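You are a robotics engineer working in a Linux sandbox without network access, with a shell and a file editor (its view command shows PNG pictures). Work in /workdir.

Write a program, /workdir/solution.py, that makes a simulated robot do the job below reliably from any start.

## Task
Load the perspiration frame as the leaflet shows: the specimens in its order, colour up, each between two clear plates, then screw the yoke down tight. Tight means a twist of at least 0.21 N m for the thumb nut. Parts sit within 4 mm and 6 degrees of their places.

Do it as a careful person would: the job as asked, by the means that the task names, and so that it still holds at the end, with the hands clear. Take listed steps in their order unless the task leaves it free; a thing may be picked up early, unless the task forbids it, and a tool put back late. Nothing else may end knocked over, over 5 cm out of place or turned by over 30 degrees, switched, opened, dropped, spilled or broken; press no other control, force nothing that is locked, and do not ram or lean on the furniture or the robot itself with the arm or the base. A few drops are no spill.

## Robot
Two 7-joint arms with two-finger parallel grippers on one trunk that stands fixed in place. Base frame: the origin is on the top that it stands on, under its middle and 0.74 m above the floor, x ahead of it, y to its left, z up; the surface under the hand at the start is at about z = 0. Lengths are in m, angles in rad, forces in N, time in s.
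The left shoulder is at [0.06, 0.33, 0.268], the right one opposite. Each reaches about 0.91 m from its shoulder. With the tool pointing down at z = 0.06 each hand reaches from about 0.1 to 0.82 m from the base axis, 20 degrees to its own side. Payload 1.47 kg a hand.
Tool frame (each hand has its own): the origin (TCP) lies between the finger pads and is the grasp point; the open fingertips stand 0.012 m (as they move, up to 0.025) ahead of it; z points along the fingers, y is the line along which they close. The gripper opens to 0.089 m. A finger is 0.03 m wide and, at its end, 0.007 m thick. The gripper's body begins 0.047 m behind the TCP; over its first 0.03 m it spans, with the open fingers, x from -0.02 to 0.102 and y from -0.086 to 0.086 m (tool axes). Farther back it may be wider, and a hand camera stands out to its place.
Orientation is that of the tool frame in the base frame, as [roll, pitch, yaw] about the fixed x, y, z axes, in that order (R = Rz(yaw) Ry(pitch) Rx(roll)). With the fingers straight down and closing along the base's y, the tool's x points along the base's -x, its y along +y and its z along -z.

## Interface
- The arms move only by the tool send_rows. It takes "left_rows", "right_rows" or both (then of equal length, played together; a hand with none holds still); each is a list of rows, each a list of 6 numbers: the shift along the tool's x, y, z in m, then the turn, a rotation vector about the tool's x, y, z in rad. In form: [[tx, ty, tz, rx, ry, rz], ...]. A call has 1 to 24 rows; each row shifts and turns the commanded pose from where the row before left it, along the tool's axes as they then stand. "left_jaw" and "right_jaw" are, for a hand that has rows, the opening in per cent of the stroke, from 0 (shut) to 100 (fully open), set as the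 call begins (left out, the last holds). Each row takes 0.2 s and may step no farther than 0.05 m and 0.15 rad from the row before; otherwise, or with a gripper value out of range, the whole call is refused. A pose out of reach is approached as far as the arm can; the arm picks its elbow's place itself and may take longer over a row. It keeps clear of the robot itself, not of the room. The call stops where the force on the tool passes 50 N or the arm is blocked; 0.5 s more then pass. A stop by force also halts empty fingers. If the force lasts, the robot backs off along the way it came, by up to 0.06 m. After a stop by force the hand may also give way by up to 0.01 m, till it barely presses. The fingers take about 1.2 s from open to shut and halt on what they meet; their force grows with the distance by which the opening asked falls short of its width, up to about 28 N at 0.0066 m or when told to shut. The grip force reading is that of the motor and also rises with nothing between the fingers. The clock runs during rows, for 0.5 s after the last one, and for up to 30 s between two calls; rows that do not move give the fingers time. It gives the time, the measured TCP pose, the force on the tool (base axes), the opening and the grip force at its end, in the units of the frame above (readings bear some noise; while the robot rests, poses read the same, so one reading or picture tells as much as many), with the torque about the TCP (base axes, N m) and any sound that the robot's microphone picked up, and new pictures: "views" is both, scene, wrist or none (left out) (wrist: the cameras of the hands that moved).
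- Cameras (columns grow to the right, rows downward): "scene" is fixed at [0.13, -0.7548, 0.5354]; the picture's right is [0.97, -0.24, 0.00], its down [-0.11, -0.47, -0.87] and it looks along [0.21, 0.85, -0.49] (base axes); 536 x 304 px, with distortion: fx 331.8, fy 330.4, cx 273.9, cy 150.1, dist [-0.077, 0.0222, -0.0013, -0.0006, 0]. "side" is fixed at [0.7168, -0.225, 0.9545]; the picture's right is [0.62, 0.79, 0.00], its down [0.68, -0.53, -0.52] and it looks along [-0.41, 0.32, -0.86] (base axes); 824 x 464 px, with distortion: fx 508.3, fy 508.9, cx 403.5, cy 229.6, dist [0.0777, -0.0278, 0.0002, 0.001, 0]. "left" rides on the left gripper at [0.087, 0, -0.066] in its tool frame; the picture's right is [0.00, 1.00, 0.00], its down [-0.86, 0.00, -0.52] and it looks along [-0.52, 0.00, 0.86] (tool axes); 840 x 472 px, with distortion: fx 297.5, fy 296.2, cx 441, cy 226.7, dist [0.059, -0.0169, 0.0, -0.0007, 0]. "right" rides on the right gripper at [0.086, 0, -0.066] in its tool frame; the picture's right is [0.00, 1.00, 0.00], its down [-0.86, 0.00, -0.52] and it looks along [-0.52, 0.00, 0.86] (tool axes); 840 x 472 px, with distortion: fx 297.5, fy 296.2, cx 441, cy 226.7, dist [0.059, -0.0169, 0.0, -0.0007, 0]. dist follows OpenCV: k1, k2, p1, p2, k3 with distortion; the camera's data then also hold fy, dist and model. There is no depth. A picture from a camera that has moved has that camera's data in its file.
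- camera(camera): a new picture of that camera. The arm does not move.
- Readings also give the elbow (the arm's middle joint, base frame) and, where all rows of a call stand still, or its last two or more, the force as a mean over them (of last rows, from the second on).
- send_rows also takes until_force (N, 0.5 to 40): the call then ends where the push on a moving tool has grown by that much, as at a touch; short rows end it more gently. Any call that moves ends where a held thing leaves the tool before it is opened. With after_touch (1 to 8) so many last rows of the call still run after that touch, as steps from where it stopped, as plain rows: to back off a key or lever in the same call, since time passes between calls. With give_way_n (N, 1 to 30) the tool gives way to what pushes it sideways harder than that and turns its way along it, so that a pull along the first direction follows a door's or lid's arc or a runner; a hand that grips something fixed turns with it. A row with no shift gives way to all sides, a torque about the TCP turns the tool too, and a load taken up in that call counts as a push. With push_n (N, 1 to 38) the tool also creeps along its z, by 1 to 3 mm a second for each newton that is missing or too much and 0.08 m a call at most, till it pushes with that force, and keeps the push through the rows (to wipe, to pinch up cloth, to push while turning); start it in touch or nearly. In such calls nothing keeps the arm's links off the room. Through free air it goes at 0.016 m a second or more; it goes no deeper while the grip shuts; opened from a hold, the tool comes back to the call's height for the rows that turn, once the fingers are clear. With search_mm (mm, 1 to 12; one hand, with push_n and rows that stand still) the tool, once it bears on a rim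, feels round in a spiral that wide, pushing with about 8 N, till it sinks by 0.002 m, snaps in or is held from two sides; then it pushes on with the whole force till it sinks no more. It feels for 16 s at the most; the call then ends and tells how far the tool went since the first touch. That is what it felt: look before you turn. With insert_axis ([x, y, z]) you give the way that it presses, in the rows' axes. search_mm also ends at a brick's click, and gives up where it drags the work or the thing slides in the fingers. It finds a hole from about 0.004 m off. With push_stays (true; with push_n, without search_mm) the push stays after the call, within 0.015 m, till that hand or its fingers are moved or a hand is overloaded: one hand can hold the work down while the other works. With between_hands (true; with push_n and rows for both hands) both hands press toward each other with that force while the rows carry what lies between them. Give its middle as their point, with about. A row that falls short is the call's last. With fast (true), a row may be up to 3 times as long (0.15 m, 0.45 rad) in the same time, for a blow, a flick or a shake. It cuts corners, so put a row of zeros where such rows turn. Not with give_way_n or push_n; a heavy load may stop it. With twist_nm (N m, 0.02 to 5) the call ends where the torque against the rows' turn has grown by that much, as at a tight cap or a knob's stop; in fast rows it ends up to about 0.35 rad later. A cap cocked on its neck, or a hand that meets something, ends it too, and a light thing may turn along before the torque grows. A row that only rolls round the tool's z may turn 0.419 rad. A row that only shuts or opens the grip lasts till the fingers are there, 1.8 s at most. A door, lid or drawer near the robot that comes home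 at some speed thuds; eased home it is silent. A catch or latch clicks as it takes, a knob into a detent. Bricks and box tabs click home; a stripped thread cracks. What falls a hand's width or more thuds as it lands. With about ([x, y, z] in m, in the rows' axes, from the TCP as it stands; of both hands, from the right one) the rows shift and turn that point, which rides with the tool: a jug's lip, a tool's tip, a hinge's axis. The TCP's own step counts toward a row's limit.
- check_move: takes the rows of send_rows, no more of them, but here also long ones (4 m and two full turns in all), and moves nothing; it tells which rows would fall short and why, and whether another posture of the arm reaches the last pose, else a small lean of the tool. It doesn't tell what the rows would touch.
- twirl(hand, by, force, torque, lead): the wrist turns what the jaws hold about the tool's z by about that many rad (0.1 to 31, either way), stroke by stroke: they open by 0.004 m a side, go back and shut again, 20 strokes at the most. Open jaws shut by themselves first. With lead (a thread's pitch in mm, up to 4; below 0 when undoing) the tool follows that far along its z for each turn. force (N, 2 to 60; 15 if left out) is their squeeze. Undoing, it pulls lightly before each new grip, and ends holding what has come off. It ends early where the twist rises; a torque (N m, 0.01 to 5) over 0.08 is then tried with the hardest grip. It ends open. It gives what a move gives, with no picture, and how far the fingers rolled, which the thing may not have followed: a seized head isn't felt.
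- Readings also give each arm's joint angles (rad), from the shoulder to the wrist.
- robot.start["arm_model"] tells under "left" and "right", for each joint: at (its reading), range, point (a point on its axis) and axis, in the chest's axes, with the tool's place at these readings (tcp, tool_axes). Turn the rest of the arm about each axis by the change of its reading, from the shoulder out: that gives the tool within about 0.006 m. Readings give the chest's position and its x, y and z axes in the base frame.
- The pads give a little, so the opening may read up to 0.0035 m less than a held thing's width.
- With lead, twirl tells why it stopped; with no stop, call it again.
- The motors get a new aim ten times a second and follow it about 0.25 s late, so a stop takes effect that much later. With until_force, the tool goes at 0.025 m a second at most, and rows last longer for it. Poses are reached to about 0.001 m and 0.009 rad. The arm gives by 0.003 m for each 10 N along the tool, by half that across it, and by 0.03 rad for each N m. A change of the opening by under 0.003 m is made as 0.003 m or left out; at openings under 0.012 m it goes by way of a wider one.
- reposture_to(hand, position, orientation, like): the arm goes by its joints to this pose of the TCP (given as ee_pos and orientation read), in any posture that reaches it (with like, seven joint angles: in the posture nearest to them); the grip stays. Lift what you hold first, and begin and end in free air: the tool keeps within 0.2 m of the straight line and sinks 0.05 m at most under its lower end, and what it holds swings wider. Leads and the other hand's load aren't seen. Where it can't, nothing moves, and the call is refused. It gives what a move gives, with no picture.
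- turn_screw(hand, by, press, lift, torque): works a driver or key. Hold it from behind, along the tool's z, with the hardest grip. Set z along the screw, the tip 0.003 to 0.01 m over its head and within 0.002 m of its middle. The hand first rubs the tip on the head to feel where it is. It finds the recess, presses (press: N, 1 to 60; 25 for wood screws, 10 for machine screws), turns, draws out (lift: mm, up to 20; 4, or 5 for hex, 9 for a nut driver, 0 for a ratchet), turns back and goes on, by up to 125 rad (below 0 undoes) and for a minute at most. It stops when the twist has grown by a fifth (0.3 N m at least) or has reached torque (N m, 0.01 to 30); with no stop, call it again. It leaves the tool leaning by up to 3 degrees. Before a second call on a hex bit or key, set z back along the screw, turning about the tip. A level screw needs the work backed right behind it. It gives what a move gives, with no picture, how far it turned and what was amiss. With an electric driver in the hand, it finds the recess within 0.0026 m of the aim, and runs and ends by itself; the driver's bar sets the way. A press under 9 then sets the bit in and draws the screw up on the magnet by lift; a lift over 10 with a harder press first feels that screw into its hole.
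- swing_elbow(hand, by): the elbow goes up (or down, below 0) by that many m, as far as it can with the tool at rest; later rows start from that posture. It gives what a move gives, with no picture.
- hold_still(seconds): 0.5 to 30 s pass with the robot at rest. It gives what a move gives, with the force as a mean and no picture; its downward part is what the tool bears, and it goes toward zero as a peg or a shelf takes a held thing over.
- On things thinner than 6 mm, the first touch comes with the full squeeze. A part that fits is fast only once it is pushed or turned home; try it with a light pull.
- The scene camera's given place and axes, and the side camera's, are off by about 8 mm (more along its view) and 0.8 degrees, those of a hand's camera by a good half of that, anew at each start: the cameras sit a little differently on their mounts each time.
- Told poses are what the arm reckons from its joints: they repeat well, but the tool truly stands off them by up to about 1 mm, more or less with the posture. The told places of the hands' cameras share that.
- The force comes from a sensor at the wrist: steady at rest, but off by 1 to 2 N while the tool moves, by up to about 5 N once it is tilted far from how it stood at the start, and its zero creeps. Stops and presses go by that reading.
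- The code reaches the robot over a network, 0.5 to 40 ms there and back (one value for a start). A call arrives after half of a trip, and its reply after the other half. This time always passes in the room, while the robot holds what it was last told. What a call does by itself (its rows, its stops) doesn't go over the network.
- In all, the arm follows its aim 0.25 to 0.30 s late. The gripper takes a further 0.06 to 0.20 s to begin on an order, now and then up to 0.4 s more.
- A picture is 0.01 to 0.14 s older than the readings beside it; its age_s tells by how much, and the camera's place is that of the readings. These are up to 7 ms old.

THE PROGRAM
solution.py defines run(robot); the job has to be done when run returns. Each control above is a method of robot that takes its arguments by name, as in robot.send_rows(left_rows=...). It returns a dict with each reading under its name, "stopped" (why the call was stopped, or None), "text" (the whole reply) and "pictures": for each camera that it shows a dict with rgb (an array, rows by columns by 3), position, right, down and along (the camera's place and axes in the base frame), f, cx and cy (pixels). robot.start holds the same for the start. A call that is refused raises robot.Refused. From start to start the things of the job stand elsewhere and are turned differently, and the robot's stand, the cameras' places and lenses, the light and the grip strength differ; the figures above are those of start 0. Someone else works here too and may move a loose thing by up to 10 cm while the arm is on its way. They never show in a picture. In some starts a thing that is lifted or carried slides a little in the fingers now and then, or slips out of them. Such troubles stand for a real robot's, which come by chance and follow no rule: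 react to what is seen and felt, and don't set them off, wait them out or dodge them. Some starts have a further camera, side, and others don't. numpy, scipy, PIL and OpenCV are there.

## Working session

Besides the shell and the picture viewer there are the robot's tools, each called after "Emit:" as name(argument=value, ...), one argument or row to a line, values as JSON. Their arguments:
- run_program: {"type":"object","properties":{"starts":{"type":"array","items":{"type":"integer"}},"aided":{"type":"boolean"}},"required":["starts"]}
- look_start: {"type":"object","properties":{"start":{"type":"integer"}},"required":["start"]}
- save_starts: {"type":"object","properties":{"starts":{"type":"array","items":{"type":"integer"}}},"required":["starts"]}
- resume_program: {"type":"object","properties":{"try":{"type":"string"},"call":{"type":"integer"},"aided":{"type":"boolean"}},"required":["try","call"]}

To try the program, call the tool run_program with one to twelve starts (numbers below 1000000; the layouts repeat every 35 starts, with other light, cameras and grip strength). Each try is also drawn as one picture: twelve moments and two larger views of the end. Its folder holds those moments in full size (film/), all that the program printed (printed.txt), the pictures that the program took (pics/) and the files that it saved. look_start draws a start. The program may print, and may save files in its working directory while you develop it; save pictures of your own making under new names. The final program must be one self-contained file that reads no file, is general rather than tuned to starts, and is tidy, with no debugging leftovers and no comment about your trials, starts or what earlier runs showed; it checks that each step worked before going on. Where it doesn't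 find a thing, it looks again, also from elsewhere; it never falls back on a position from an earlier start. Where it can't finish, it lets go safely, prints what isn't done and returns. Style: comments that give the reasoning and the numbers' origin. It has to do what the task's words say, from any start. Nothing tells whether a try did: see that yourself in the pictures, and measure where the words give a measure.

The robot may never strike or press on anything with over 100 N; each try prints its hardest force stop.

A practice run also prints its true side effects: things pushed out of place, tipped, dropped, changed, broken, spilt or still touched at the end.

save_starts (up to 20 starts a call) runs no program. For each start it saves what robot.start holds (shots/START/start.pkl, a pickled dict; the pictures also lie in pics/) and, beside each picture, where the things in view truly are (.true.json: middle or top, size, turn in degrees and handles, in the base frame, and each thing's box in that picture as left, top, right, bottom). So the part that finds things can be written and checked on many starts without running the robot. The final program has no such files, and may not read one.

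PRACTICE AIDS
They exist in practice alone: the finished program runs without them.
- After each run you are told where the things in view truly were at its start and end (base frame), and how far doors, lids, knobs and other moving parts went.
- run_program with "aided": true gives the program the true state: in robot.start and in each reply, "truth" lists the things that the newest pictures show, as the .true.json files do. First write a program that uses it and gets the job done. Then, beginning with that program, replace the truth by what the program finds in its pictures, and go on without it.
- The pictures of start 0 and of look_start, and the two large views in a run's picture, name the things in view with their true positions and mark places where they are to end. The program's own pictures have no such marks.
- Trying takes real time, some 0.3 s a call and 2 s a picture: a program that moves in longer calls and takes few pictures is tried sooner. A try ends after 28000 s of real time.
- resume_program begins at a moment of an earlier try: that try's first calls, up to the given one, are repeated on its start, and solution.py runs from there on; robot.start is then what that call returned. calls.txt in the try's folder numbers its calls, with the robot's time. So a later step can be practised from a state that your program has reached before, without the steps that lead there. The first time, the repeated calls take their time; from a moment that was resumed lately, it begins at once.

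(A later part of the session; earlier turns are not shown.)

```bash
cd /workdir; cat dev/p1_core.py
```

```text
"""Load a perspiration frame as its leaflet shows and screw the yoke down.

The hand cameras find the parts and read the leaflet. Each part is pinched across its width,
measured again in the fingers just above the frame, and lowered until it is felt to seat.
Lengths are in m, angles in rad, forces in N; poses are 4 x 4 matrices in the base frame.
"""
import itertools
from dataclasses import dataclass

import cv2
import numpy as np
from scipy.optimize import least_squares
from scipy.spatial.transform import Rotation

# ----------------------------------------------------------------------------------------------
# The kit's dimensions. A part's origin is the middle of its underside, its x runs along it.
# ----------------------------------------------------------------------------------------------
RACK_TOP = 0.012                       # rails on which plates and specimens wait
STUD_X, STUD_TOP = 0.0625, 0.090       # the two studs; a plate has 1 mm of play at each
PIN_X, PIN_Y, PIN_TOP = 0.040, 0.0325, 0.060     # the four guide pins, with as much play
LEAFLET_WIDTH, LEAFLET_HEIGHT = 0.42, 0.265
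LEAFLET_LEAN = np.radians(30)          # backward from its foot edge
WALL = 0.23                            # behind that edge: its 0.19 m stand and the top's rim


@dataclass(frozen=True)
class Kind:
    name: str
    length: float
    width: float
    thickness: float        # up to the face whose outline is seen
    rest: float             # the height of its underside where it waits
    hue: float = None       # in degrees, against the grey top; None for bare metal


FRAME = Kind("frame", 0.170, 0.090, 0.014, 0.0)
PLATE = Kind("clear plate", 0.115, 0.058, 0.005, RACK_TOP, 190)
SPECIMENS = [Kind(f"{colour} specimen", 0.100, 0.040, 0.0025, RACK_TOP, angle)
             for colour, angle in (("red", 1), ("yellow", 51), ("green", 130), ("blue", 226))]
PRESSURE_PLATE = Kind("pressure plate", 0.115, 0.058, 0.006, RACK_TOP)
YOKE = Kind("yoke", 0.158, 0.026, 0.008, 0.0, 207)
NUT = Kind("thumb nut", 0.030, 0.030, 0.016, 0.0, 48)
KIT = {FRAME: 1, PLATE: 5, **dict.fromkeys(SPECIMENS, 1), PRESSURE_PLATE: 1, YOKE: 1, NUT: 2}
BOSS_X, BOSS_TOP = 0.033, 0.022        # the pressure plate's two black spring bosses
NUT_BORE, YOKE_BORE = 0.008, 0.010

# The robot's figures, from its data sheet.
STROKE = 0.0889
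ROW_STEP, ROW_TURN, MAX_ROWS = 0.045, 0.135, 24     # a tenth under the limits of a row
STILL = [0.0] * 6
TRAVEL_Z = 0.14                        # fingertips and load then pass 25 mm over the studs


class Trouble(Exception):
    """A step that could not be done."""


class NoWay(Trouble):
    """An arm can't get to a pose."""


class Dropped(Trouble):
    """The fingers have lost their part."""


# ----------------------------------------------------------------------------------------------
# Poses
# ----------------------------------------------------------------------------------------------
def rotation(vector):
    return cv2.Rodrigues(np.asarray(vector, float))[0]


def rotation_vector(matrix):
    return Rotation.from_matrix(matrix).as_rotvec()


def make_pose(position=(0, 0, 0), matrix=None):
    pose = np.eye(4)
    pose[:3, 3] = position
    if matrix is not None:
        pose[:3, :3] = matrix
    return pose


def flat_pose(x, y, z, yaw):
    return make_pose((x, y, z), rotation((0, 0, yaw)))


def nudge(change):
    """The pose of a small shift (first three numbers) and turn (last three)."""
    return make_pose(change[:3], rotation(change[3:6]))


def inverse(pose):
    return make_pose(-pose[:3, :3].T @ pose[:3, 3], pose[:3, :3].T)


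def apply(pose, points):
    return np.asarray(points) @ pose[:3, :3].T + pose[:3, 3]


def shifted(pose, x=0.0, y=0.0, z=0.0):
    return make_pose(pose[:3, 3] + (x, y, z), pose[:3, :3])


def at_height(pose, z):
    return shifted(pose, z=z - pose[2, 3])


def heading(pose):
    """The yaw of a part, or of a hand (the way its camera faces), read from the y axis."""
    return np.arctan2(-pose[0, 1], pose[1, 1])


def wrap(angle):
    return (angle + np.pi) % (2 * np.pi) - np.pi


FINGERS_DOWN = make_pose(matrix=np.diag([-1.0, 1.0, -1.0]))


def hand_pose(x, y, z, yaw, lean=0.0):
    """Fingers down, the camera facing along yaw; a lean swings the fingertips that way."""
    return flat_pose(x, y, z, yaw) @ nudge((0, 0, 0, 0, -lean, 0)) @ FINGERS_DOWN


def between(start, end, step, turn):
    """Poses at even steps along the straight way from start (left out) to end."""
    shift = end[:3, 3] - start[:3, 3]
    swing = rotation_vector(start[:3, :3].T @ end[:3, :3])
    count = max(1, int(np.ceil(max(np.linalg.norm(shift) / step, np.linalg.norm(swing) / turn))))
    return [make_pose(start[:3, 3] + shift * k, start[:3, :3] @ rotation(swing * k))
            for k in np.arange(1, count + 1) / count]


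def subdivide(start, poses, step, turn):
    return [p for a, b in zip([start] + poses, poses) for p in between(a, b, step, turn)]


def as_rows(start, poses):
    steps = [inverse(a) @ b for a, b in zip([start] + poses, poses)]
    return [s[:3, 3].tolist() + rotation_vector(s[:3, :3]).tolist() for s in steps]


def fingertip(gap):
    """How far the fingertips stand ahead of the TCP. They ride on 55 mm links, which gives
    the data sheet's 12 mm when open and its 25 mm at the most."""
    across = 0.0355 - (STROKE - gap) / 2
    return np.sqrt(0.055 ** 2 - across ** 2) - 0.030


def hand_balls(tool, gap, load=None):
    """Balls (x, y, z, radius) that cover the hand with its camera, and the ends of a load."""
    balls = [(0, 0, -0.11, 0.05), (0, 0, -0.07, 0.035), (0.087, 0, -0.074, 0.024),
             (0.062, 0, -0.105, 0.022), (-0.052, 0, -0.09, 0.025)]
    for side in (1, -1):
        balls += [(0, side * (gap / 2 + 0.006), 0.004, 0.017),
                  (0, side * (gap / 2 + 0.014), -0.03, 0.022),
                  (0, side * (gap / 2 + 0.016), -0.06, 0.026)]
        if load:
            balls.append((side * (load.length - load.width) / 2, 0, 0.02, load.width / 2))
    balls = np.array(balls)
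    return np.c_[apply(tool, balls[:, :3]), balls[:, 3]]


# ----------------------------------------------------------------------------------------------
# One arm: its readings, its kinematics and its plain moves
# ----------------------------------------------------------------------------------------------
class Arm:
    def __init__(self, robot, readings, side):
        self.robot, self.readings, self.side = robot, readings, side
        self.outward = 1 if side == "left" else -1
        model = robot.start["arm_model"][side]
        chest = make_pose(robot.start["chest position"], np.array(robot.start["chest axes"]).T)
        self.points = apply(chest, model["point"])
        self.axes = np.array(model["axis"]) @ chest[:3, :3].T
        self.axes /= np.linalg.norm(self.axes, axis=1, keepdims=True)
        self.zero = np.array(model["at"])
        self.tool = chest @ make_pose(model["tcp"], np.array(model["tool_axes"]).T)
        self.low, self.high = np.array(model["range"]).T
        self.shoulder = self.points[0]
        picture = robot.start["pictures"][side]
        axes = np.array([picture[name] for name in ("right", "down", "along")]).T
        camera = make_pose(picture["position"], Rotation.from_matrix(axes).as_matrix())
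        self.mount = inverse(self.pose) @ camera     # as told; calibrating corrects it
        self.calibrated = False
        self.cast = np.zeros(3)                      # the camera's tint on the grey top
        self.load = None                             # the kind of part in the fingers

    @property
    def pose(self):
        turn = Rotation.from_euler("xyz", self.readings[self.side + "_orientation"])
        return make_pose(self.readings[self.side + "_ee_pos"], turn.as_matrix())

    @property
    def joints(self):
        return np.array(self.readings[self.side + "_joint angles"])

    @property
    def gap(self):
        return self.readings[self.side + "_finger_gap"]

    @property
    def force(self):
        return np.array(self.readings[self.side + "_ft_force"])

    def polar(self, point):
        """Distance and bearing of a point from the shoulder's upright axis."""
        x, y = point[:2] - self.shoulder[:2]
        return np.hypot(x, y), np.arctan2(y, x)

    def around(self, radius, bearing):
        return self.shoulder[:2] + radius * np.array([np.cos(bearing), np.sin(bearing)])

    def forward(self, joints):
        """The joints' points and axes, and the tool's pose, at these joint angles."""
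        turn, shift = np.eye(3), np.zeros(3)
        points, axes = np.empty((7, 3)), np.empty((7, 3))
        for i, angle in enumerate(joints - self.zero):
            points[i], axes[i] = turn @ self.points[i] + shift, turn @ self.axes[i]
            turn = turn @ rotation(self.axes[i] * angle)
            shift = points[i] - turn @ self.points[i]
        return points, axes, make_pose(shift, turn) @ self.tool

    def solve(self, pose, joints, rounds=12, locked=None):
        """Joint angles near the given ones that reach the pose (damped least squares), or None.
        The joints' ranges are left for the caller to judge."""
        joints = np.array(joints, float)
        for _ in range(rounds):
            points, axes, tool = self.forward(joints)
            miss = np.r_[pose[:3, 3] - tool[:3, 3],
                         0.3 * rotation_vector(pose[:3, :3] @ tool[:3, :3].T)]
            if np.linalg.norm(miss) < 0.001:
                return joints
            jacobian = np.vstack([np.cross(axes, tool[:3, 3] - points).T, 0.3 * axes.T])
            if locked is not None:
                jacobian[:, locked] = 0
            step = jacobian.T @ np.linalg.solve(jacobian @ jacobian.T + 1e-4 * np.eye(6), miss)
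            joints += step / max(1.0, np.abs(step).max() / 0.4)
        return None

    def follow(self, joints, poses):
        """The postures that the arm takes along a string of poses, or None."""
        postures = []
        for pose in subdivide(self.forward(joints)[2], poses, 0.04, 0.3):
            joints = self.solve(pose, joints)
            if joints is None:
                return None
            postures.append(joints)
        return postures

    def slack(self, joints):
        """How far the joint nearest to an end of its range is from it."""
        return min((joints - self.low).min(), (self.high - joints).min())

    def postures(self, pose):
        """Postures that reach a pose: wrist plain or turned over (which lets the hand come
        close to its own column), and the elbow upright or swung to either side."""
        radius, bearing = self.polar(pose[:3, 3])
        stretch = np.interp(radius, (0.2, 0.7), (0.0, 1.0))
        found = []
        for over, swing in itertools.product((0, 1, -1), (0.0, 0.5, -0.5, 1.1, -1.1)):
            seed = np.array([-self.outward * bearing - swing * (1 - stretch) / 2,
                             -0.6 + 1.8 * stretch, swing, 2.8 - 2.2 * stretch,
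                             2.4 * over, -0.9 if over else 0.9, 0.0])
            points, axes, tool = self.forward(seed)
            seed[6] = wrap(heading(pose) - heading(tool)) * np.sign(axes[6, 2])
            joints = self.solve(pose, seed, rounds=30, locked=2)
            if joints is None:
                continue
            joints[[0, 4, 6]] = wrap(joints[[0, 4, 6]])
            if self.slack(joints) > 0.08 and all(np.abs(joints - f).max() > 0.1 for f in found):
                found.append(joints)
        return found

    def balls(self, joints, gap):
        """Balls that cover the links, and those that cover the hand."""
        points, axes, tool = self.forward(joints)
        elbow, wrist, flange = points[3], points[4], points[6]
        forearm = wrist - 0.26 * axes[4] * np.sign(axes[4] @ (wrist - elbow))
        chain = [((self.shoulder + points[2]) / 2, 0.07), (points[2], 0.07), (elbow, 0.085),
                 (forearm, 0.06), ((2 * forearm + wrist) / 3, 0.055),
                 ((forearm + 2 * wrist) / 3, 0.055), (wrist, 0.07),
                 (flange - 0.08 * tool[:3, 2], 0.05), (flange, 0.045)]
        return np.array([np.r_[p, r] for p, r in chain]), hand_balls(tool, gap, self.load)

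    def call(self, control, **arguments):
        """Give an order, keep its readings and return why it stopped, if it did."""
        reply = getattr(self.robot, control)(**arguments)
        self.readings.update(reply)
        return reply["stopped"]

    def send(self, rows, gap=None, **options):
        if gap is not None:
            options[self.side + "_jaw"] = float(np.clip(100 * gap / STROKE, 0, 100))
        for first in range(0, len(rows), MAX_ROWS):
            options[self.side + "_rows"] = rows[first:first + MAX_ROWS]
            stopped = self.call("send_rows", **options)
            if stopped:
                return stopped
        return None

    def move(self, poses, step=ROW_STEP, **options):
        """Go straight from pose to pose. The arm follows 0.3 s late and pictures are up to
        0.14 s old, so two still rows end the move."""
        rows = as_rows(self.pose, subdivide(self.pose, poses, step, ROW_TURN))
        return self.send(rows + [STILL] * 2, **options)

    def feel_down(self, goal, step):
        """Go down to a pose, or until something is touched; returns whether it was. The force
        reads up to 2 N off in motion, so a touch counts when a second try gets no farther."""
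        for _ in range(5):
            before = self.pose[2, 3]
            line = [at_height(goal, max(before - 0.0005, goal[2, 3])), goal]
            if not self.move(line, step=step, until_force=3.5):
                return False
            if self.pose[2, 3] > before - 0.0006:
                break
        return True

    def set_gap(self, gap):
        return self.send([STILL], gap=gap)

    def holds(self, kind):
        """The pads give a little, so the opening may read 3.5 mm under a part's width."""
        return -0.0045 < self.gap - kind.width < 0.002

    def swing_to(self, joints):
        """Go to a posture by the joints."""
        pose = self.forward(joints)[2]
        angles = Rotation.from_matrix(pose[:3, :3]).as_euler("xyz")
        stopped = self.call("reposture_to", hand=self.side, position=pose[:3, 3].tolist(),
                            orientation=angles.tolist(), like=joints.tolist())
        if stopped:
            raise Trouble(stopped)

    def accepts(self, poses):
        """Whether the robot's own check finds the whole way in reach and clear of itself."""
        rows = as_rows(self.pose, poses)
        reply = self.robot.check_move(**{self.side + "_rows": rows})
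        return "fall short" not in reply["text"]


# ----------------------------------------------------------------------------------------------
# Finding ways that keep clear of the room
# ----------------------------------------------------------------------------------------------
def rod_clearance(balls, start, end, radius):
    start, along = np.asarray(start, float), np.subtract(end, start)
    share = np.clip((balls[:, :3] - start) @ along / (along @ along), 0, 1)
    distance = np.linalg.norm(balls[:, :3] - start - share[:, None] * along, axis=1)
    return (distance - balls[:, 3] - radius).min()


class Pilot:
    """Plans the arms' ways. The robot keeps clear of itself, but knows nothing of the room."""

    def __init__(self, robot):
        self.robot = robot
        readings = dict(robot.start)
        self.arms = [Arm(robot, readings, side) for side in ("left", "right")]
        self.leaflet = None     # origin in the middle of its foot edge, x pointing behind it
        self.wall = None        # its distance from that edge

    def set_room(self, leaflet):
        """The wall can't be nearer to a shoulder than the 0.13 m that its arm takes up."""
        self.leaflet = leaflet
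        shoulders = apply(inverse(leaflet), [arm.shoulder for arm in self.arms])
        self.wall = max(WALL, shoulders[:, 0].max() + 0.13)

    def other(self, arm):
        return self.arms[arm is self.arms[0]]

    def room_clearance(self, links, hand):
        """The least distance of the arm from the top, the leaflet and the wall behind that."""
        least = (links[:, 2] - links[:, 3]).min()
        if self.leaflet is not None:
            balls = np.vstack([links, hand])
            x, y, z = apply(inverse(self.leaflet), balls[:, :3]).T
            before = z * np.sin(LEAFLET_LEAN) - x * np.cos(LEAFLET_LEAN)
            outside = np.maximum.reduce([before, z - LEAFLET_HEIGHT, -x])
            beside = np.abs(y) - LEAFLET_WIDTH / 2
            wedge = np.hypot(np.maximum(outside, 0), np.maximum(beside, 0))
            least = min(least, (wedge - balls[:, 3]).min(), (self.wall - x - balls[:, 3]).min())
        return least

    def own_clearance(self, arm, links, hand, other):
        """A rough measure of the room that the robot's own check will find: from the arm's
        column, the mast between the arms, and the other arm with its column."""
        column = rod_clearance(hand, np.r_[arm.shoulder[:2], 0], arm.shoulder, 0.066)
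        folded = np.linalg.norm(links[6, :3] - arm.shoulder) - 0.138
        balls = np.vstack([links, hand])
        mast = rod_clearance(balls, (0, 0, 0), (-0.1, 0, 0.9), 0.05)
        shoulder = self.other(arm).shoulder
        apart = np.linalg.norm(balls[:, None, :3] - other[:, :3], axis=2) - other[:, 3]
        return min(column, folded, mast, (apart.min(1) - balls[:, 3]).min() - 0.01,
                   rod_clearance(balls, np.r_[shoulder[:2], 0], shoulder, 0.07))

    def judge(self, arm, postures, gap, alone=False):
        """What it costs to go through these postures; infinite if they won't do."""
        if postures is None:
            return np.inf
        slack = min(arm.slack(q) for q in postures)
        if slack < -0.15:       # a little may be made up for by the robot's choice of elbow
            return np.inf
        room = own = np.inf
        other = np.vstack(self.other(arm).balls(self.other(arm).joints, STROKE))
        other = other[:1] if alone else other
        for joints in postures:
            links, hand = arm.balls(joints, gap)
            room = min(room, self.room_clearance(links, hand))
            own = min(own, self.own_clearance(arm, links, hand, other))
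        if room < 0.002 or own < -0.02:
            return np.inf
        travel = np.abs(np.diff(postures, axis=0)).sum()
        return (0.1 * travel + 4 * max(0, 0.4 - slack) + 60 * max(0, 0.025 - room)
                + 100 * max(0, 0.01 - own))

    def routes(self, arm, goal):
        """Ways to a goal: low or over the leaflet, straight or round the shoulder, and with
        the wrist turning either way."""
        start = arm.pose
        turn = wrap(heading(goal) - heading(start))
        (r0, a0), (r1, a1) = arm.polar(start[:3, 3]), arm.polar(goal[:3, 3])
        upright = [rotation((0, 0, -heading(p))) @ p[:3, :3] for p in (start, goal)]
        tilt = rotation_vector(upright[0].T @ upright[1])
        for floor in (TRAVEL_Z, 0.22, 0.34):
            z0, z1 = max(floor, start[2, 3]), max(floor, goal[2, 3])
            for swing, bent in itertools.product((turn, turn - np.copysign(2 * np.pi, turn)),
                                                 (False, True)):
                route = [at_height(start, z0)]
                for k in np.arange(1, 7) / 6:
                    place = start[:2, 3] + k * (goal[:2, 3] - start[:2, 3])
                    if bent:
                        radius = max(r0 + k * (r1 - r0), 0.24 if k < 1 else 0)
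                        place = arm.around(radius, a0 + k * (a1 - a0))
                    matrix = (rotation((0, 0, heading(start) + k * swing)) @ upright[0]
                              @ rotation(k * tilt))
                    route.append(make_pose(np.r_[place, z0 + k * (z1 - z0)], matrix))
                yield floor, route + [goal]

    def by_rows(self, arm, options, gap):
        """Reach the first pose of the best option without a change of posture."""
        ranked = []
        for index, poses in enumerate(options):
            lowest = np.inf
            for floor, route in self.routes(arm, poses[0]):
                if floor > lowest:
                    break
                cost = self.judge(arm, arm.follow(arm.joints, route + poses[1:]), gap)
                if cost < np.inf:
                    ranked.append((cost + 0.05 * index, index, route))
                if cost < 1.5:
                    lowest = floor
        for _, index, route in sorted(ranked, key=lambda entry: entry[0])[:6]:
            if arm.accepts(route + options[index][1:]):
                return index, route
        return None, None

    def stages(self, arm, pose):
        """Free places near the arm's column, where it can change its posture."""
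        bearing = arm.polar(pose[:3, 3])[1]
        for aside in (0.0, 0.5, -0.5, 1.0, -1.0):
            place = arm.around(0.27, bearing + aside)
            yield hand_pose(*place, 0.23, heading(pose) + aside)

    def new_postures(self, arm, options, gap):
        """Postures at a stage from which an option can be done, the best first."""
        ranked = []
        for index, poses in enumerate(options):
            for joints in arm.postures(poses[-1]):
                for number, stage in enumerate(self.stages(arm, poses[0])):
                    lift = at_height(poses[0], max(poses[0][2, 3], TRAVEL_Z))
                    back = arm.follow(joints, poses[::-1] + [lift, stage])
                    cost = self.judge(arm, back, gap)
                    if cost < np.inf:
                        ranked.append((cost + 0.05 * index + 0.3 * number, stage, back[-1]))
                        break
        return sorted(ranked, key=lambda entry: entry[0])

    def in_reach(self, arm, options, gap):
        """Whether some posture does one of the options, wherever the other arm is now."""
        return any(self.judge(arm, arm.follow(joints, poses[::-1]), gap, alone=True) < np.inf
                   for poses in options for joints in arm.postures(poses[-1]))

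    def change_posture(self, arm, stage, joints, gap):
        """Swing by the joints to a posture at a stage, from a stage, if that is clear."""
        near = [[s] for s in self.stages(arm, make_pose(stage[:3, 3], arm.pose[:3, :3]))]
        _, route = self.by_rows(arm, near[:3], gap)
        if route is None:
            route = [at_height(arm.pose, max(arm.pose[2, 3], 0.23))]
        self.run(arm, route)
        swing = np.linspace(arm.joints, joints, 12)
        if min(self.room_clearance(*arm.balls(q, gap)) for q in swing) < 0.01:
            return False
        try:
            arm.swing_to(joints)
        except self.robot.Refused:
            return False
        return True

    @staticmethod
    def run(arm, route, **options):
        stopped = arm.move(route, **options)
        if stopped:
            raise Trouble(stopped)

    def go(self, arm, options, gap=None):
        """Bring the hand to the first pose of one of the options (each a list of poses), such
        that the rest can follow in straight lines. Returns which option it took."""
        width = arm.gap if gap is None else gap
        index, route = self.by_rows(arm, options, width)
        if route is None:
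            for _, stage, joints in self.new_postures(arm, options, width)[:5]:
                log('  reposture', arm.side, joints)  #DBG
                if self.change_posture(arm, stage, joints, width):
                    index, route = self.by_rows(arm, options, width)
                    if route is not None:
                        break
        if route is None:
            raise NoWay(f"the {arm.side} hand finds no way there")
        self.run(arm, route, gap=gap)
        return index

    def park(self, arm):
        """Take an arm off to its own side or, where a wall is there, up along the wall."""
        radius, bearing = arm.polar(arm.pose[:3, 3])
        facing = heading(arm.pose) - bearing
        for far, aside, z in ((0.28, 1.3, 0.22), (0.28, 0.9, 0.22), (0.42, 0.0, 0.46)):
            place = arm.around(far, arm.outward * aside)
            if np.linalg.norm(arm.pose[:3, 3] - np.r_[place, z]) < 0.02:
                return
            options = [[hand_pose(*place, z, facing + arm.outward * aside + turn)]
                       for turn in (0, 0.8, -0.8, 1.6, -1.6)]
            _, route = self.by_rows(arm, options, arm.gap)
            if route is not None:
                self.run(arm, route)
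                return
```

```bash
cd /workdir; cat dev/p3_job.py; cat dev/hook.py; cat dev/main_dev.py
```

```text
# ----------------------------------------------------------------------------------------------
# The job
# ----------------------------------------------------------------------------------------------
HALF_TURN = flat_pose(0, 0, 0, np.pi)
NEAR, FAR = 0.22, 0.70       # the ring round a shoulder that an upright hand reaches with ease
SURE = 0.55                  # this share of an outline on edges is a fit; chance gives a third
SPARE_GAP = 0.014            # leaves a finger 7 mm to the part and more to its neighbours
SQUEEZE = 0.008              # over the 6.6 mm that give the full grip


def pinch(part, turn):
    """The tool's pose for a pinch across a part's middle. The fingertips come just under a thin
    part on its rails, and stay clear of the top and of what a part will be set on."""
    tips = {PLATE: -0.0005, PRESSURE_PLATE: 0.0, YOKE: 0.001, NUT: 0.005}.get(part.kind, -0.001)
    tips = max(tips, 0.0005 - part.place[2])
    return part.pose @ flat_pose(0, 0, tips + fingertip(part.kind.width), turn) @ FINGERS_DOWN


def nearest_turn(pose, like):
    """A part's pose, or the same turned end for end, whichever is more like the other."""
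    return pose if abs(wrap(heading(pose) - heading(like))) < np.pi / 2 else pose @ HALF_TURN


class Job:
    def __init__(self, robot):
        self.robot, self.pilot = robot, Pilot(robot)
        self.wanted = dict(KIT)     # how many of each kind are still lying about
        self.parts = []             # those of them whose place is known
        self.frame = None           # the frame's pose
        self.stack = FRAME.thickness

    # ---- looking

    def look(self, arm):
        return View(arm, self.robot.camera(camera=arm.side)["pictures"][arm.side])

    def look_around(self, x, y):
        """Four pictures all round from each hand. Until the wall is known the elbows stay
        upright, and only the last joint turns."""
        arms = sorted(self.pilot.arms, key=lambda arm: arm.outward * arm.pose[1, 3])
        views = []
        for arm in arms:
            self.pilot.run(arm, [at_height(arm.pose, 0.38)], gap=STROKE)
            joints = arm.postures(hand_pose(x, arm.outward * y, 0.38, np.pi))[0]
            for angle in np.copysign(1, arm.joints[6]) * np.array([2.4, 0.8, -0.8, -2.4]):
                joints[6] = angle
                arm.swing_to(joints)
                views.append(self.look(arm))
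        return views

    def look_at(self, point, z=0.3):
        """A view from above a place, or from as near to that as an arm gets with ease."""
        for arm in sorted(self.pilot.arms, key=lambda arm: abs(arm.polar(point)[0] - 0.45)):
            radius, bearing = arm.polar(point)
            place = arm.around(np.clip(radius, 0.27, 0.6), bearing)
            turns = (0.7, -0.7, 1.4, -1.4) if radius > 0.6 else (np.pi, 2.3, -2.3, 1.5, -1.5)
            options = [[hand_pose(*place, height, bearing + turn)]
                       for height in (z, 0.38) for turn in turns]
            try:
                self.go(arm, options)
                return self.look(arm)
            except NoWay:
                continue
        return None

    def note(self, view, middle, reach):
        """Bring the list of parts up to date with a view, and return those that it shows."""
        hide_leaflet(view, self.pilot.leaflet)
        seen = find_parts(view, [kind for kind in KIT if self.wanted[kind]], middle, reach)
        for part in seen:       # a look from far aside counts for less
            part.score -= np.hypot(*(part.place - view.camera[:3, 3])[:2])
        frames = [part for part in seen if part.kind is FRAME]
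        if frames and (self.frame is None or frames[0].score > 0.5
                       and np.linalg.norm(frames[0].place - self.frame[:3, 3]) > 0.02):
            self.frame = frames[0].pose
        seen = [part for part in seen if part.kind is not FRAME and not (
            self.frame is not None and Part(FRAME, self.frame).covers(part.place))]
        for part in self.parts:
            part.score -= 0.01  # and so does an older one
        self.parts = distinct(seen + self.parts)
        return seen

    def known(self, kind):
        return [part for part in self.parts if part.kind is kind][:self.wanted[kind]]

    def hunt(self, found, near=None):
        """Look over the top from one place after another, until found() is true."""
        places = [np.array([x, y, 0]) for x in (0.3, 0.55, 0.75) for y in (0, 0.3, -0.3, 0.6, -0.6)]
        places = [p for p in places if apply(inverse(self.pilot.leaflet), p)[0] < 0.1]
        if near is not None:
            places = [near] + sorted(places, key=lambda p: np.linalg.norm(p - near))
        for place in places:
            if found():
                break
            view = self.look_at(place)
            if view:
                self.note(view, place, 0.4)
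        return found()

    def survey(self):
        """Find the leaflet, the frame and the parts. Returns the specimens' order."""
        views = []
        for x, y in ((0.40, 0.27), (0.48, 0.20), (0.34, 0.30)):
            views += self.look_around(x, y)
            for arm in self.pilot.arms:
                grey = top_colour([view for view in views if view.arm is arm])
                arm.cast = arm.cast + grey - grey.mean()
            leaflet = find_leaflet(views)
            if leaflet is not None:
                break
        else:
            raise Trouble("the leaflet is not to be seen")
        self.pilot.set_room(leaflet)
        for view in views:
            self.note(view, view.camera[:3, 3] - 0.12 * view.tool[:3, 0], 0.48)
        log('survey', leaflet[:2, 3], [(k.name, len(self.known(k))) for k in KIT if k is not FRAME and len(self.known(k)) < KIT[k]], self.frame is not None)  #DBG
        if not self.hunt(lambda: self.frame is not None):
            raise Trouble("the frame is not to be seen")
        return self.read_leaflet()

    def read_leaflet(self):
        """Face the page from the front, leaning so that it lies clear of the fingers."""
        leaflet, views = self.pilot.leaflet, []
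        for before, aside, z, lean in ((0.06, -0.05, 0.36, 0.45), (0.0, -0.08, 0.34, 0.3),
                                       (0.06, 0.05, 0.38, 0.6), (0.12, 0.0, 0.36, 0.3)):
            options = [[leaflet @ hand_pose(-before, aside, z, turn, lean)]
                       for turn in (0, 0.3, -0.3)]
            for arm in sorted(self.pilot.arms,
                              key=lambda arm: abs(arm.polar(options[0][0][:3, 3])[0] - 0.5)):
                try:
                    self.go(arm, options)
                except NoWay:
                    continue
                views.append(self.look(arm))
                order = read_order(views, leaflet)
                if order:
                    return order
                break
        raise Trouble("the leaflet's order can't be read")

    def calibrate(self, arm):
        """Find where the camera truly sits on the tool, from views of the frame with the hand
        turned far apart. The camera stands over the frame, so that no side of it shows."""
        for _ in range(3):
            views, poses = [], []
            bearing = arm.polar(self.frame[:3, 3])[1]
            sweep = np.copysign(1, wrap(heading(arm.pose) - bearing))
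            for turn, z, lean, back in ((1.3, 0.27, -0.3, 0), (2.5, 0.21, -0.38, 0),
                                        (3.8, 0.21, 0, 0.07), (5.0, 0.25, -0.2, 0.03)):
                options = []
                for change in (0, 0.4, -0.4, 0.8, -0.8):
                    tool = hand_pose(0, 0, 0, bearing + sweep * turn + change, lean)
                    eye = np.r_[self.frame[:2, 3] + back * tool[:2, 0], z]
                    options.append([shifted(tool, *(eye - (tool @ arm.mount)[:3, 3]))])
                try:
                    self.go(arm, options)
                except NoWay:
                    continue
                view = self.look(arm)
                for frame in find_parts(view, [FRAME], self.frame[:3, 3], 0.22)[:1]:
                    pose, support = measure(view, FRAME, frame.pose, (.005, .005, .006, 0, 0, .05),
                                            (0, 0, 0, .015, .015, 0))
                    log('  calib', support, six(pose))  #DBG
                    if support > SURE:
                        views.append(view)
                        poses.append(pose)
                        self.frame = flat_pose(*pose[:2, 3], 0, heading(pose))
            if len(views) >= 3:
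                mount, frame, misfit = fit_mount(arm, views, poses)
                log('calibrated', arm.side, misfit, six(inverse(arm.mount) @ mount), six(frame))  #DBG
                if misfit < 1.2:
                    arm.mount, arm.calibrated, self.frame = mount, True, frame
                    return
            self.find_frame()
        raise Trouble(f"the {arm.side} camera can't be calibrated")

    def find_frame(self):
        last, self.frame = self.frame, None
        if not self.hunt(lambda: self.frame is not None, last[:3, 3]):
            self.frame = last
            raise Trouble("the frame is not to be seen")

    # ---- moving

    def go(self, arm, options, gap=None):
        self.pilot.park(self.pilot.other(arm))
        return self.pilot.go(arm, options, gap)

    def strain(self, arm, point):
        """How awkward a place is for an arm; 0 in its easy ring."""
        radius = arm.polar(point)[0]
        return (radius < NEAR) + 10 * max(0, NEAR - radius) + 100 * max(0, radius - FAR)

    def elbow_room(self, tool, gap):
        """How far the hand keeps from the frame's studs and pins."""
        balls = hand_balls(inverse(self.frame) @ tool, gap)
        posts = [(x, 0, STUD_TOP) for x in (STUD_X, -STUD_X)]
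        posts += itertools.product((PIN_X, -PIN_X), (PIN_Y, -PIN_Y), [PIN_TOP])
        return min(rod_clearance(balls, (x, y, 0), (x, y, z), 0.004) for x, y, z in posts)

    # ---- picking up

    def approach(self, kind, x):
        """Bring the handiest arm over the handiest part of a kind, if possible in a posture
        that serves at the frame as well. Returns the arm, the part and the pinch's turn."""
        def effort(choice):
            arm, part = choice
            return (self.strain(arm, part.place) + self.strain(arm, self.frame[:3, 3])
                    + 0.3 * abs(arm.polar(part.place)[0] - 0.45) + 0.3 * (not arm.calibrated)
                    + 0.2 * (arm.polar(arm.pose[:3, 3])[1] * arm.outward > 0.85))

        gap = kind.width + SPARE_GAP
        for arm, part in sorted(itertools.product(self.pilot.arms, self.known(kind)), key=effort):
            turns = np.arange(8) * np.pi / 4 if kind is NUT else (0, np.pi)
            room = [min(0.01, self.elbow_room(pinch(part, turn), gap)) for turn in turns]
            turns = [turn for turn, left in zip(turns, room) if left > max(room) - 0.003]
            picks = [[at_height(pinch(part, turn), TRAVEL_Z), pinch(part, turn)] for turn in turns]
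            if not self.pilot.in_reach(arm, picks, gap):
                continue
            if not arm.calibrated:
                self.calibrate(arm)
            seat = self.frame @ make_pose((x, 0, self.stack))
            ends = [pinch(Part(kind, seat), turn) for turn in (0, np.pi)]
            whole = [pick + [pick[0], at_height(end, TRAVEL_Z), end]
                     for pick in picks for end in ends]
            for options in (whole, picks):
                try:
                    index = self.go(arm, options, gap)
                    return arm, part, turns[index * len(picks) // len(options)]
                except NoWay:
                    continue
        raise Trouble(f"no {kind.name} is in reach")

    def size_up(self, arm, part, reach):
        """Measure a part that lies under the hand. Returns whether it is still there."""
        view = self.look(arm)
        turn = 0 if part.kind is NUT else 10 * reach
        pose, support = measure(view, part.kind, part.pose, (reach, reach, 0.7 * reach, 0, 0, turn),
                                (0, 0, 0, .02, .02, 0))
        log('  size', part.kind.name, round(support, 2), six(inverse(part.pose) @ pose), truth=(part.kind, pose))  #DBG
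        if support > SURE and looks_like(view, part.kind, pose):
            level = part.kind.rest if pose[2, 3] > part.kind.rest / 2 else 0.0
            part.pose = flat_pose(*pose[:2, 3], level, heading(pose))
            return True
        self.parts.remove(part)
        self.note(view, part.place, 0.22)
        return False

    def fetch(self, kind, x):
        """Pick up a part. Returns the arm that holds it and its pose in the tool's axes."""
        last = None
        for _ in range(8):
            if not self.hunt(lambda: self.known(kind), last):
                break
            arm, part, turn = self.approach(kind, x)
            last = part.place
            # It may be moved at any time, so it is measured from above and again from close by.
            if not self.size_up(arm, part, 0.018):
                continue
            self.pilot.run(arm, [at_height(pinch(part, turn), TRAVEL_Z),
                                 shifted(pinch(part, turn), z=0.03)])
            if not self.size_up(arm, part, 0.005):
                continue
            tool = pinch(part, turn)
            self.pilot.run(arm, [shifted(tool, z=0.024)])
            arm.feel_down(tool, 0.004)
            log('  low', six(inverse(tool) @ arm.pose))  #DBG
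            if arm.pose[2, 3] < tool[2, 3] + 0.0015:
                arm.set_gap(kind.width - SQUEEZE)
                grip = inverse(arm.pose) @ part.pose @ flat_pose(0, 0, 0, turn)
                grip = make_pose(grip[:3, 3] * (1, 0, 1), FINGERS_DOWN[:3, :3])
                if arm.holds(kind):
                    arm.load = kind
                    self.pilot.run(arm, [shifted(arm.pose, z=0.02), at_height(arm.pose, TRAVEL_Z)])
                    if arm.holds(kind):
                        self.parts.remove(part)
                        return arm, grip
            log('  pick failed', arm.gap)  #DBG
            self.let_go(arm, kind)
        raise Trouble(f"a {kind.name} can't be found and picked up")

    def let_go(self, arm, kind):
        arm.set_gap(kind.width + SPARE_GAP)
        arm.load = None
        self.pilot.run(arm, [at_height(arm.pose, max(TRAVEL_Z, arm.pose[2, 3]))])

    # ---- setting down

    def aim(self, arm, kind, grip):
        """From above the frame, measure the part in the fingers and the frame in one picture:
        what is left of the camera's error then cancels. Returns the part's pose in the tool's
        axes, or None if it isn't made out, and whether the frame is where it was."""
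        view = self.look(arm)
        pitch = 0 if kind is NUT else 0.2
        pose, support = measure(view, kind, view.tool @ grip, (.012, 0, .004, 0, pitch, 0),
                                (0, .002, 0, .01, .02, 0 if kind is NUT else .02))
        view.hide(apply(pose, list(itertools.product(
            *[(size / 2 + 0.002, -size / 2 - 0.002) for size in (kind.length, kind.width)],
            (0, kind.thickness + 0.002)))))
        frame, borne = measure(view, FRAME, self.frame, (.006, .006, 0, 0, 0, .04))
        log('  aim', round(support, 2), six(inverse(view.tool @ grip) @ pose), 'frame', round(borne, 2), six(inverse(self.frame) @ frame)[[0, 1, 5]], truth=(kind, pose))  #DBG
        if borne > SURE:
            self.frame = frame
        return inverse(view.tool) @ pose if support > SURE else None, borne > SURE

    def lower(self, arm, grip, seat):
        """Lower a held part until it touches. Returns how far over its seat that is. It creeps
        past the tops of the studs and the pins and onto the seat, and is steered back onto its
        line before each of them."""
        for level, depth in ((STUD_TOP, 0.004), (PIN_TOP, 0.005), (seat[2, 3], 0.003)):
            if level < seat[2, 3] or 0 < level - seat[2, 3] < 0.008:
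                continue
            tool = at_height(seat, level) @ inverse(grip)
            if (arm.feel_down(shifted(tool, z=0.004), 0.004)
                    or arm.feel_down(shifted(tool, z=-depth), 0.0012)):
                break
        log('  lowered', six(inverse(seat) @ arm.pose @ grip), arm.force, arm.readings[arm.side + '_torque'])  #DBG
        return (arm.pose @ grip)[2, 3] - seat[2, 3]

    def over_frame(self, arm, kind, grip, x):
        """Carry a part over its place. Returns its pose in the tool's axes and its seat."""
        for _ in range(4):
            seats = [self.frame @ flat_pose(x, 0, self.stack, turn) for turn in (0, np.pi)]
            options = [[at_height(seat, STUD_TOP + 0.012) @ inverse(grip), seat @ inverse(grip)]
                       for seat in seats]
            index = self.go(arm, options)
            if not arm.holds(kind):
                raise Dropped
            held, in_place = self.aim(arm, kind, grip)
            grip = grip if held is None else held
            if in_place:
                return grip, self.frame @ flat_pose(x, 0, self.stack, index * np.pi)
            self.find_frame()
        raise Trouble("the frame can't be measured")

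    def lay(self, kind, height):
        """Lay a part of a kind on the stack, which then is higher by height."""
        log('LAY', kind.name)  #DBG
        arm, grip = self.fetch(kind, 0)
        for _ in range(5):
            grip, seat = self.over_frame(arm, kind, grip, 0)
            self.pilot.run(arm, [at_height(seat, STUD_TOP + 0.008) @ inverse(grip)])
            if self.lower(arm, grip, seat) < 0.003:
                break
            self.pilot.run(arm, [shifted(arm.pose, z=STUD_TOP + 0.012 - (arm.pose @ grip)[2, 3])])
        else:
            raise Trouble(f"the {kind.name} doesn't go into the frame")
        self.let_go(arm, kind)
        self.wanted[kind] -= 1
        self.stack += height
        log('  laid', truth=(kind, seat), view=self.look(arm))  #DBG
        return arm

# ---- development logging
import pickle, time
class Spy:
    def __init__(s, robot):
        s.r=robot; s.start=robot.start; s.Refused=robot.Refused; s.log=[]; s.tag=''; s.n=0; s.count={}; s.truth=robot.start.get('truth'); s.state={}
        s.note(robot.start)
        global SPY; SPY=s
    def note(s,rep):
        if rep.get('truth'): s.truth=rep['truth']
        s.state.update({k:v for k,v in rep.items() if k not in('pictures','arm_model','text','truth')})
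        for cam,p in rep.get('pictures',{}).items():
            k=s.count[cam]=s.count.get(cam,-1)+1
            s.log.append(dict({a:b for a,b in p.items() if a!='rgb'},cam=cam,k=k,n=s.n,tag=s.tag,state=dict(s.state),truth=rep.get('truth')))
    def __getattr__(s,name):
        def f(**k):
            s.n+=1
            if name=='camera':
                import sys; f=sys._getframe(2); s.tag=f.f_code.co_name
            rep=getattr(s.r,name)(**k); s.note(rep)
            if rep['stopped'] and 'as much as was asked' not in rep['stopped']: print('  [%d] %s stopped: %s'%(s.n,name,rep['stopped']))
            elif rep['stopped']: h='left' if 'left_rows' in k else 'right'; print('  [%d] touch z=%.1f'%(s.n,1000*rep[h+'_ee_pos'][2]),rep[h+'_ft_force'],rep[h+'_torque'],rep['stopped'][:22])
            if name=='reposture_to' and np.abs(np.subtract(k['like'],rep[k['hand']+'_joint angles'])).max()>0.05: print('  [%d] reposture'%s.n,k['hand'],np.round(k['like'],2),rep[k['hand']+'_joint angles'])
            if name=='check_move' and 'short' in rep['text']: print('  [%d] check:'%s.n,rep['text'][:200])
            for l in rep['text'].split('\n'):
                if any(w in l.split(':')[0] for w in('sound','hear','micro')): print('  [%d]'%s.n,l)
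            return rep
        return f
    def save(s): pickle.dump(s.log,open('log.pkl','wb'))

np.set_printoptions(precision=2,suppress=True,linewidth=200)
SPY=None
NM={'frame':'frame base','clear plate':'acrylic plate','pressure plate':'pressure plate','yoke':'yoke bar','thumb nut':'thumb nut'}
def six(p): return np.r_[p[:3,3]*1000,np.degrees(rotation_vector(p[:3,:3]))].round(1)
def log(*a,truth=None,view=None):
    x=[]
    if truth and SPY and SPY.truth:
        k,p=truth; c=[t for t in SPY.truth if t['name']==NM.get(k.name,'webbing specimen')]
        if c:
            t=min(c,key=lambda t:np.linalg.norm(np.array(t['centre'])-p[:3,3])); d=apply(inverse(p),t['centre'])*1000
            x=['| true',d[:2].round(1),'foot %.1f'%(t['foot_top_z'][0]*1000-p[2,3]*1000),'yaw %.1f'%np.degrees(wrap(2*(np.radians(t['yaw'])-heading(p)))/2),'tilt',t['tilt']]
    print('[%d]'%(SPY.n if SPY else 0),*a,*x)

def run(robot):
    robot=Spy(robot); job=Job(robot); t=time.time()
    try:
        order=job.survey(); log([k.name for k in order])
        for k in order: job.lay(PLATE,0.005); job.lay(k,0.0025)
        job.lay(PLATE,0.005); job.lay(PRESSURE_PLATE,BOSS_TOP); job.lay(YOKE,0.008)
    finally:
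        robot.save(); print('real',time.time()-t)
```

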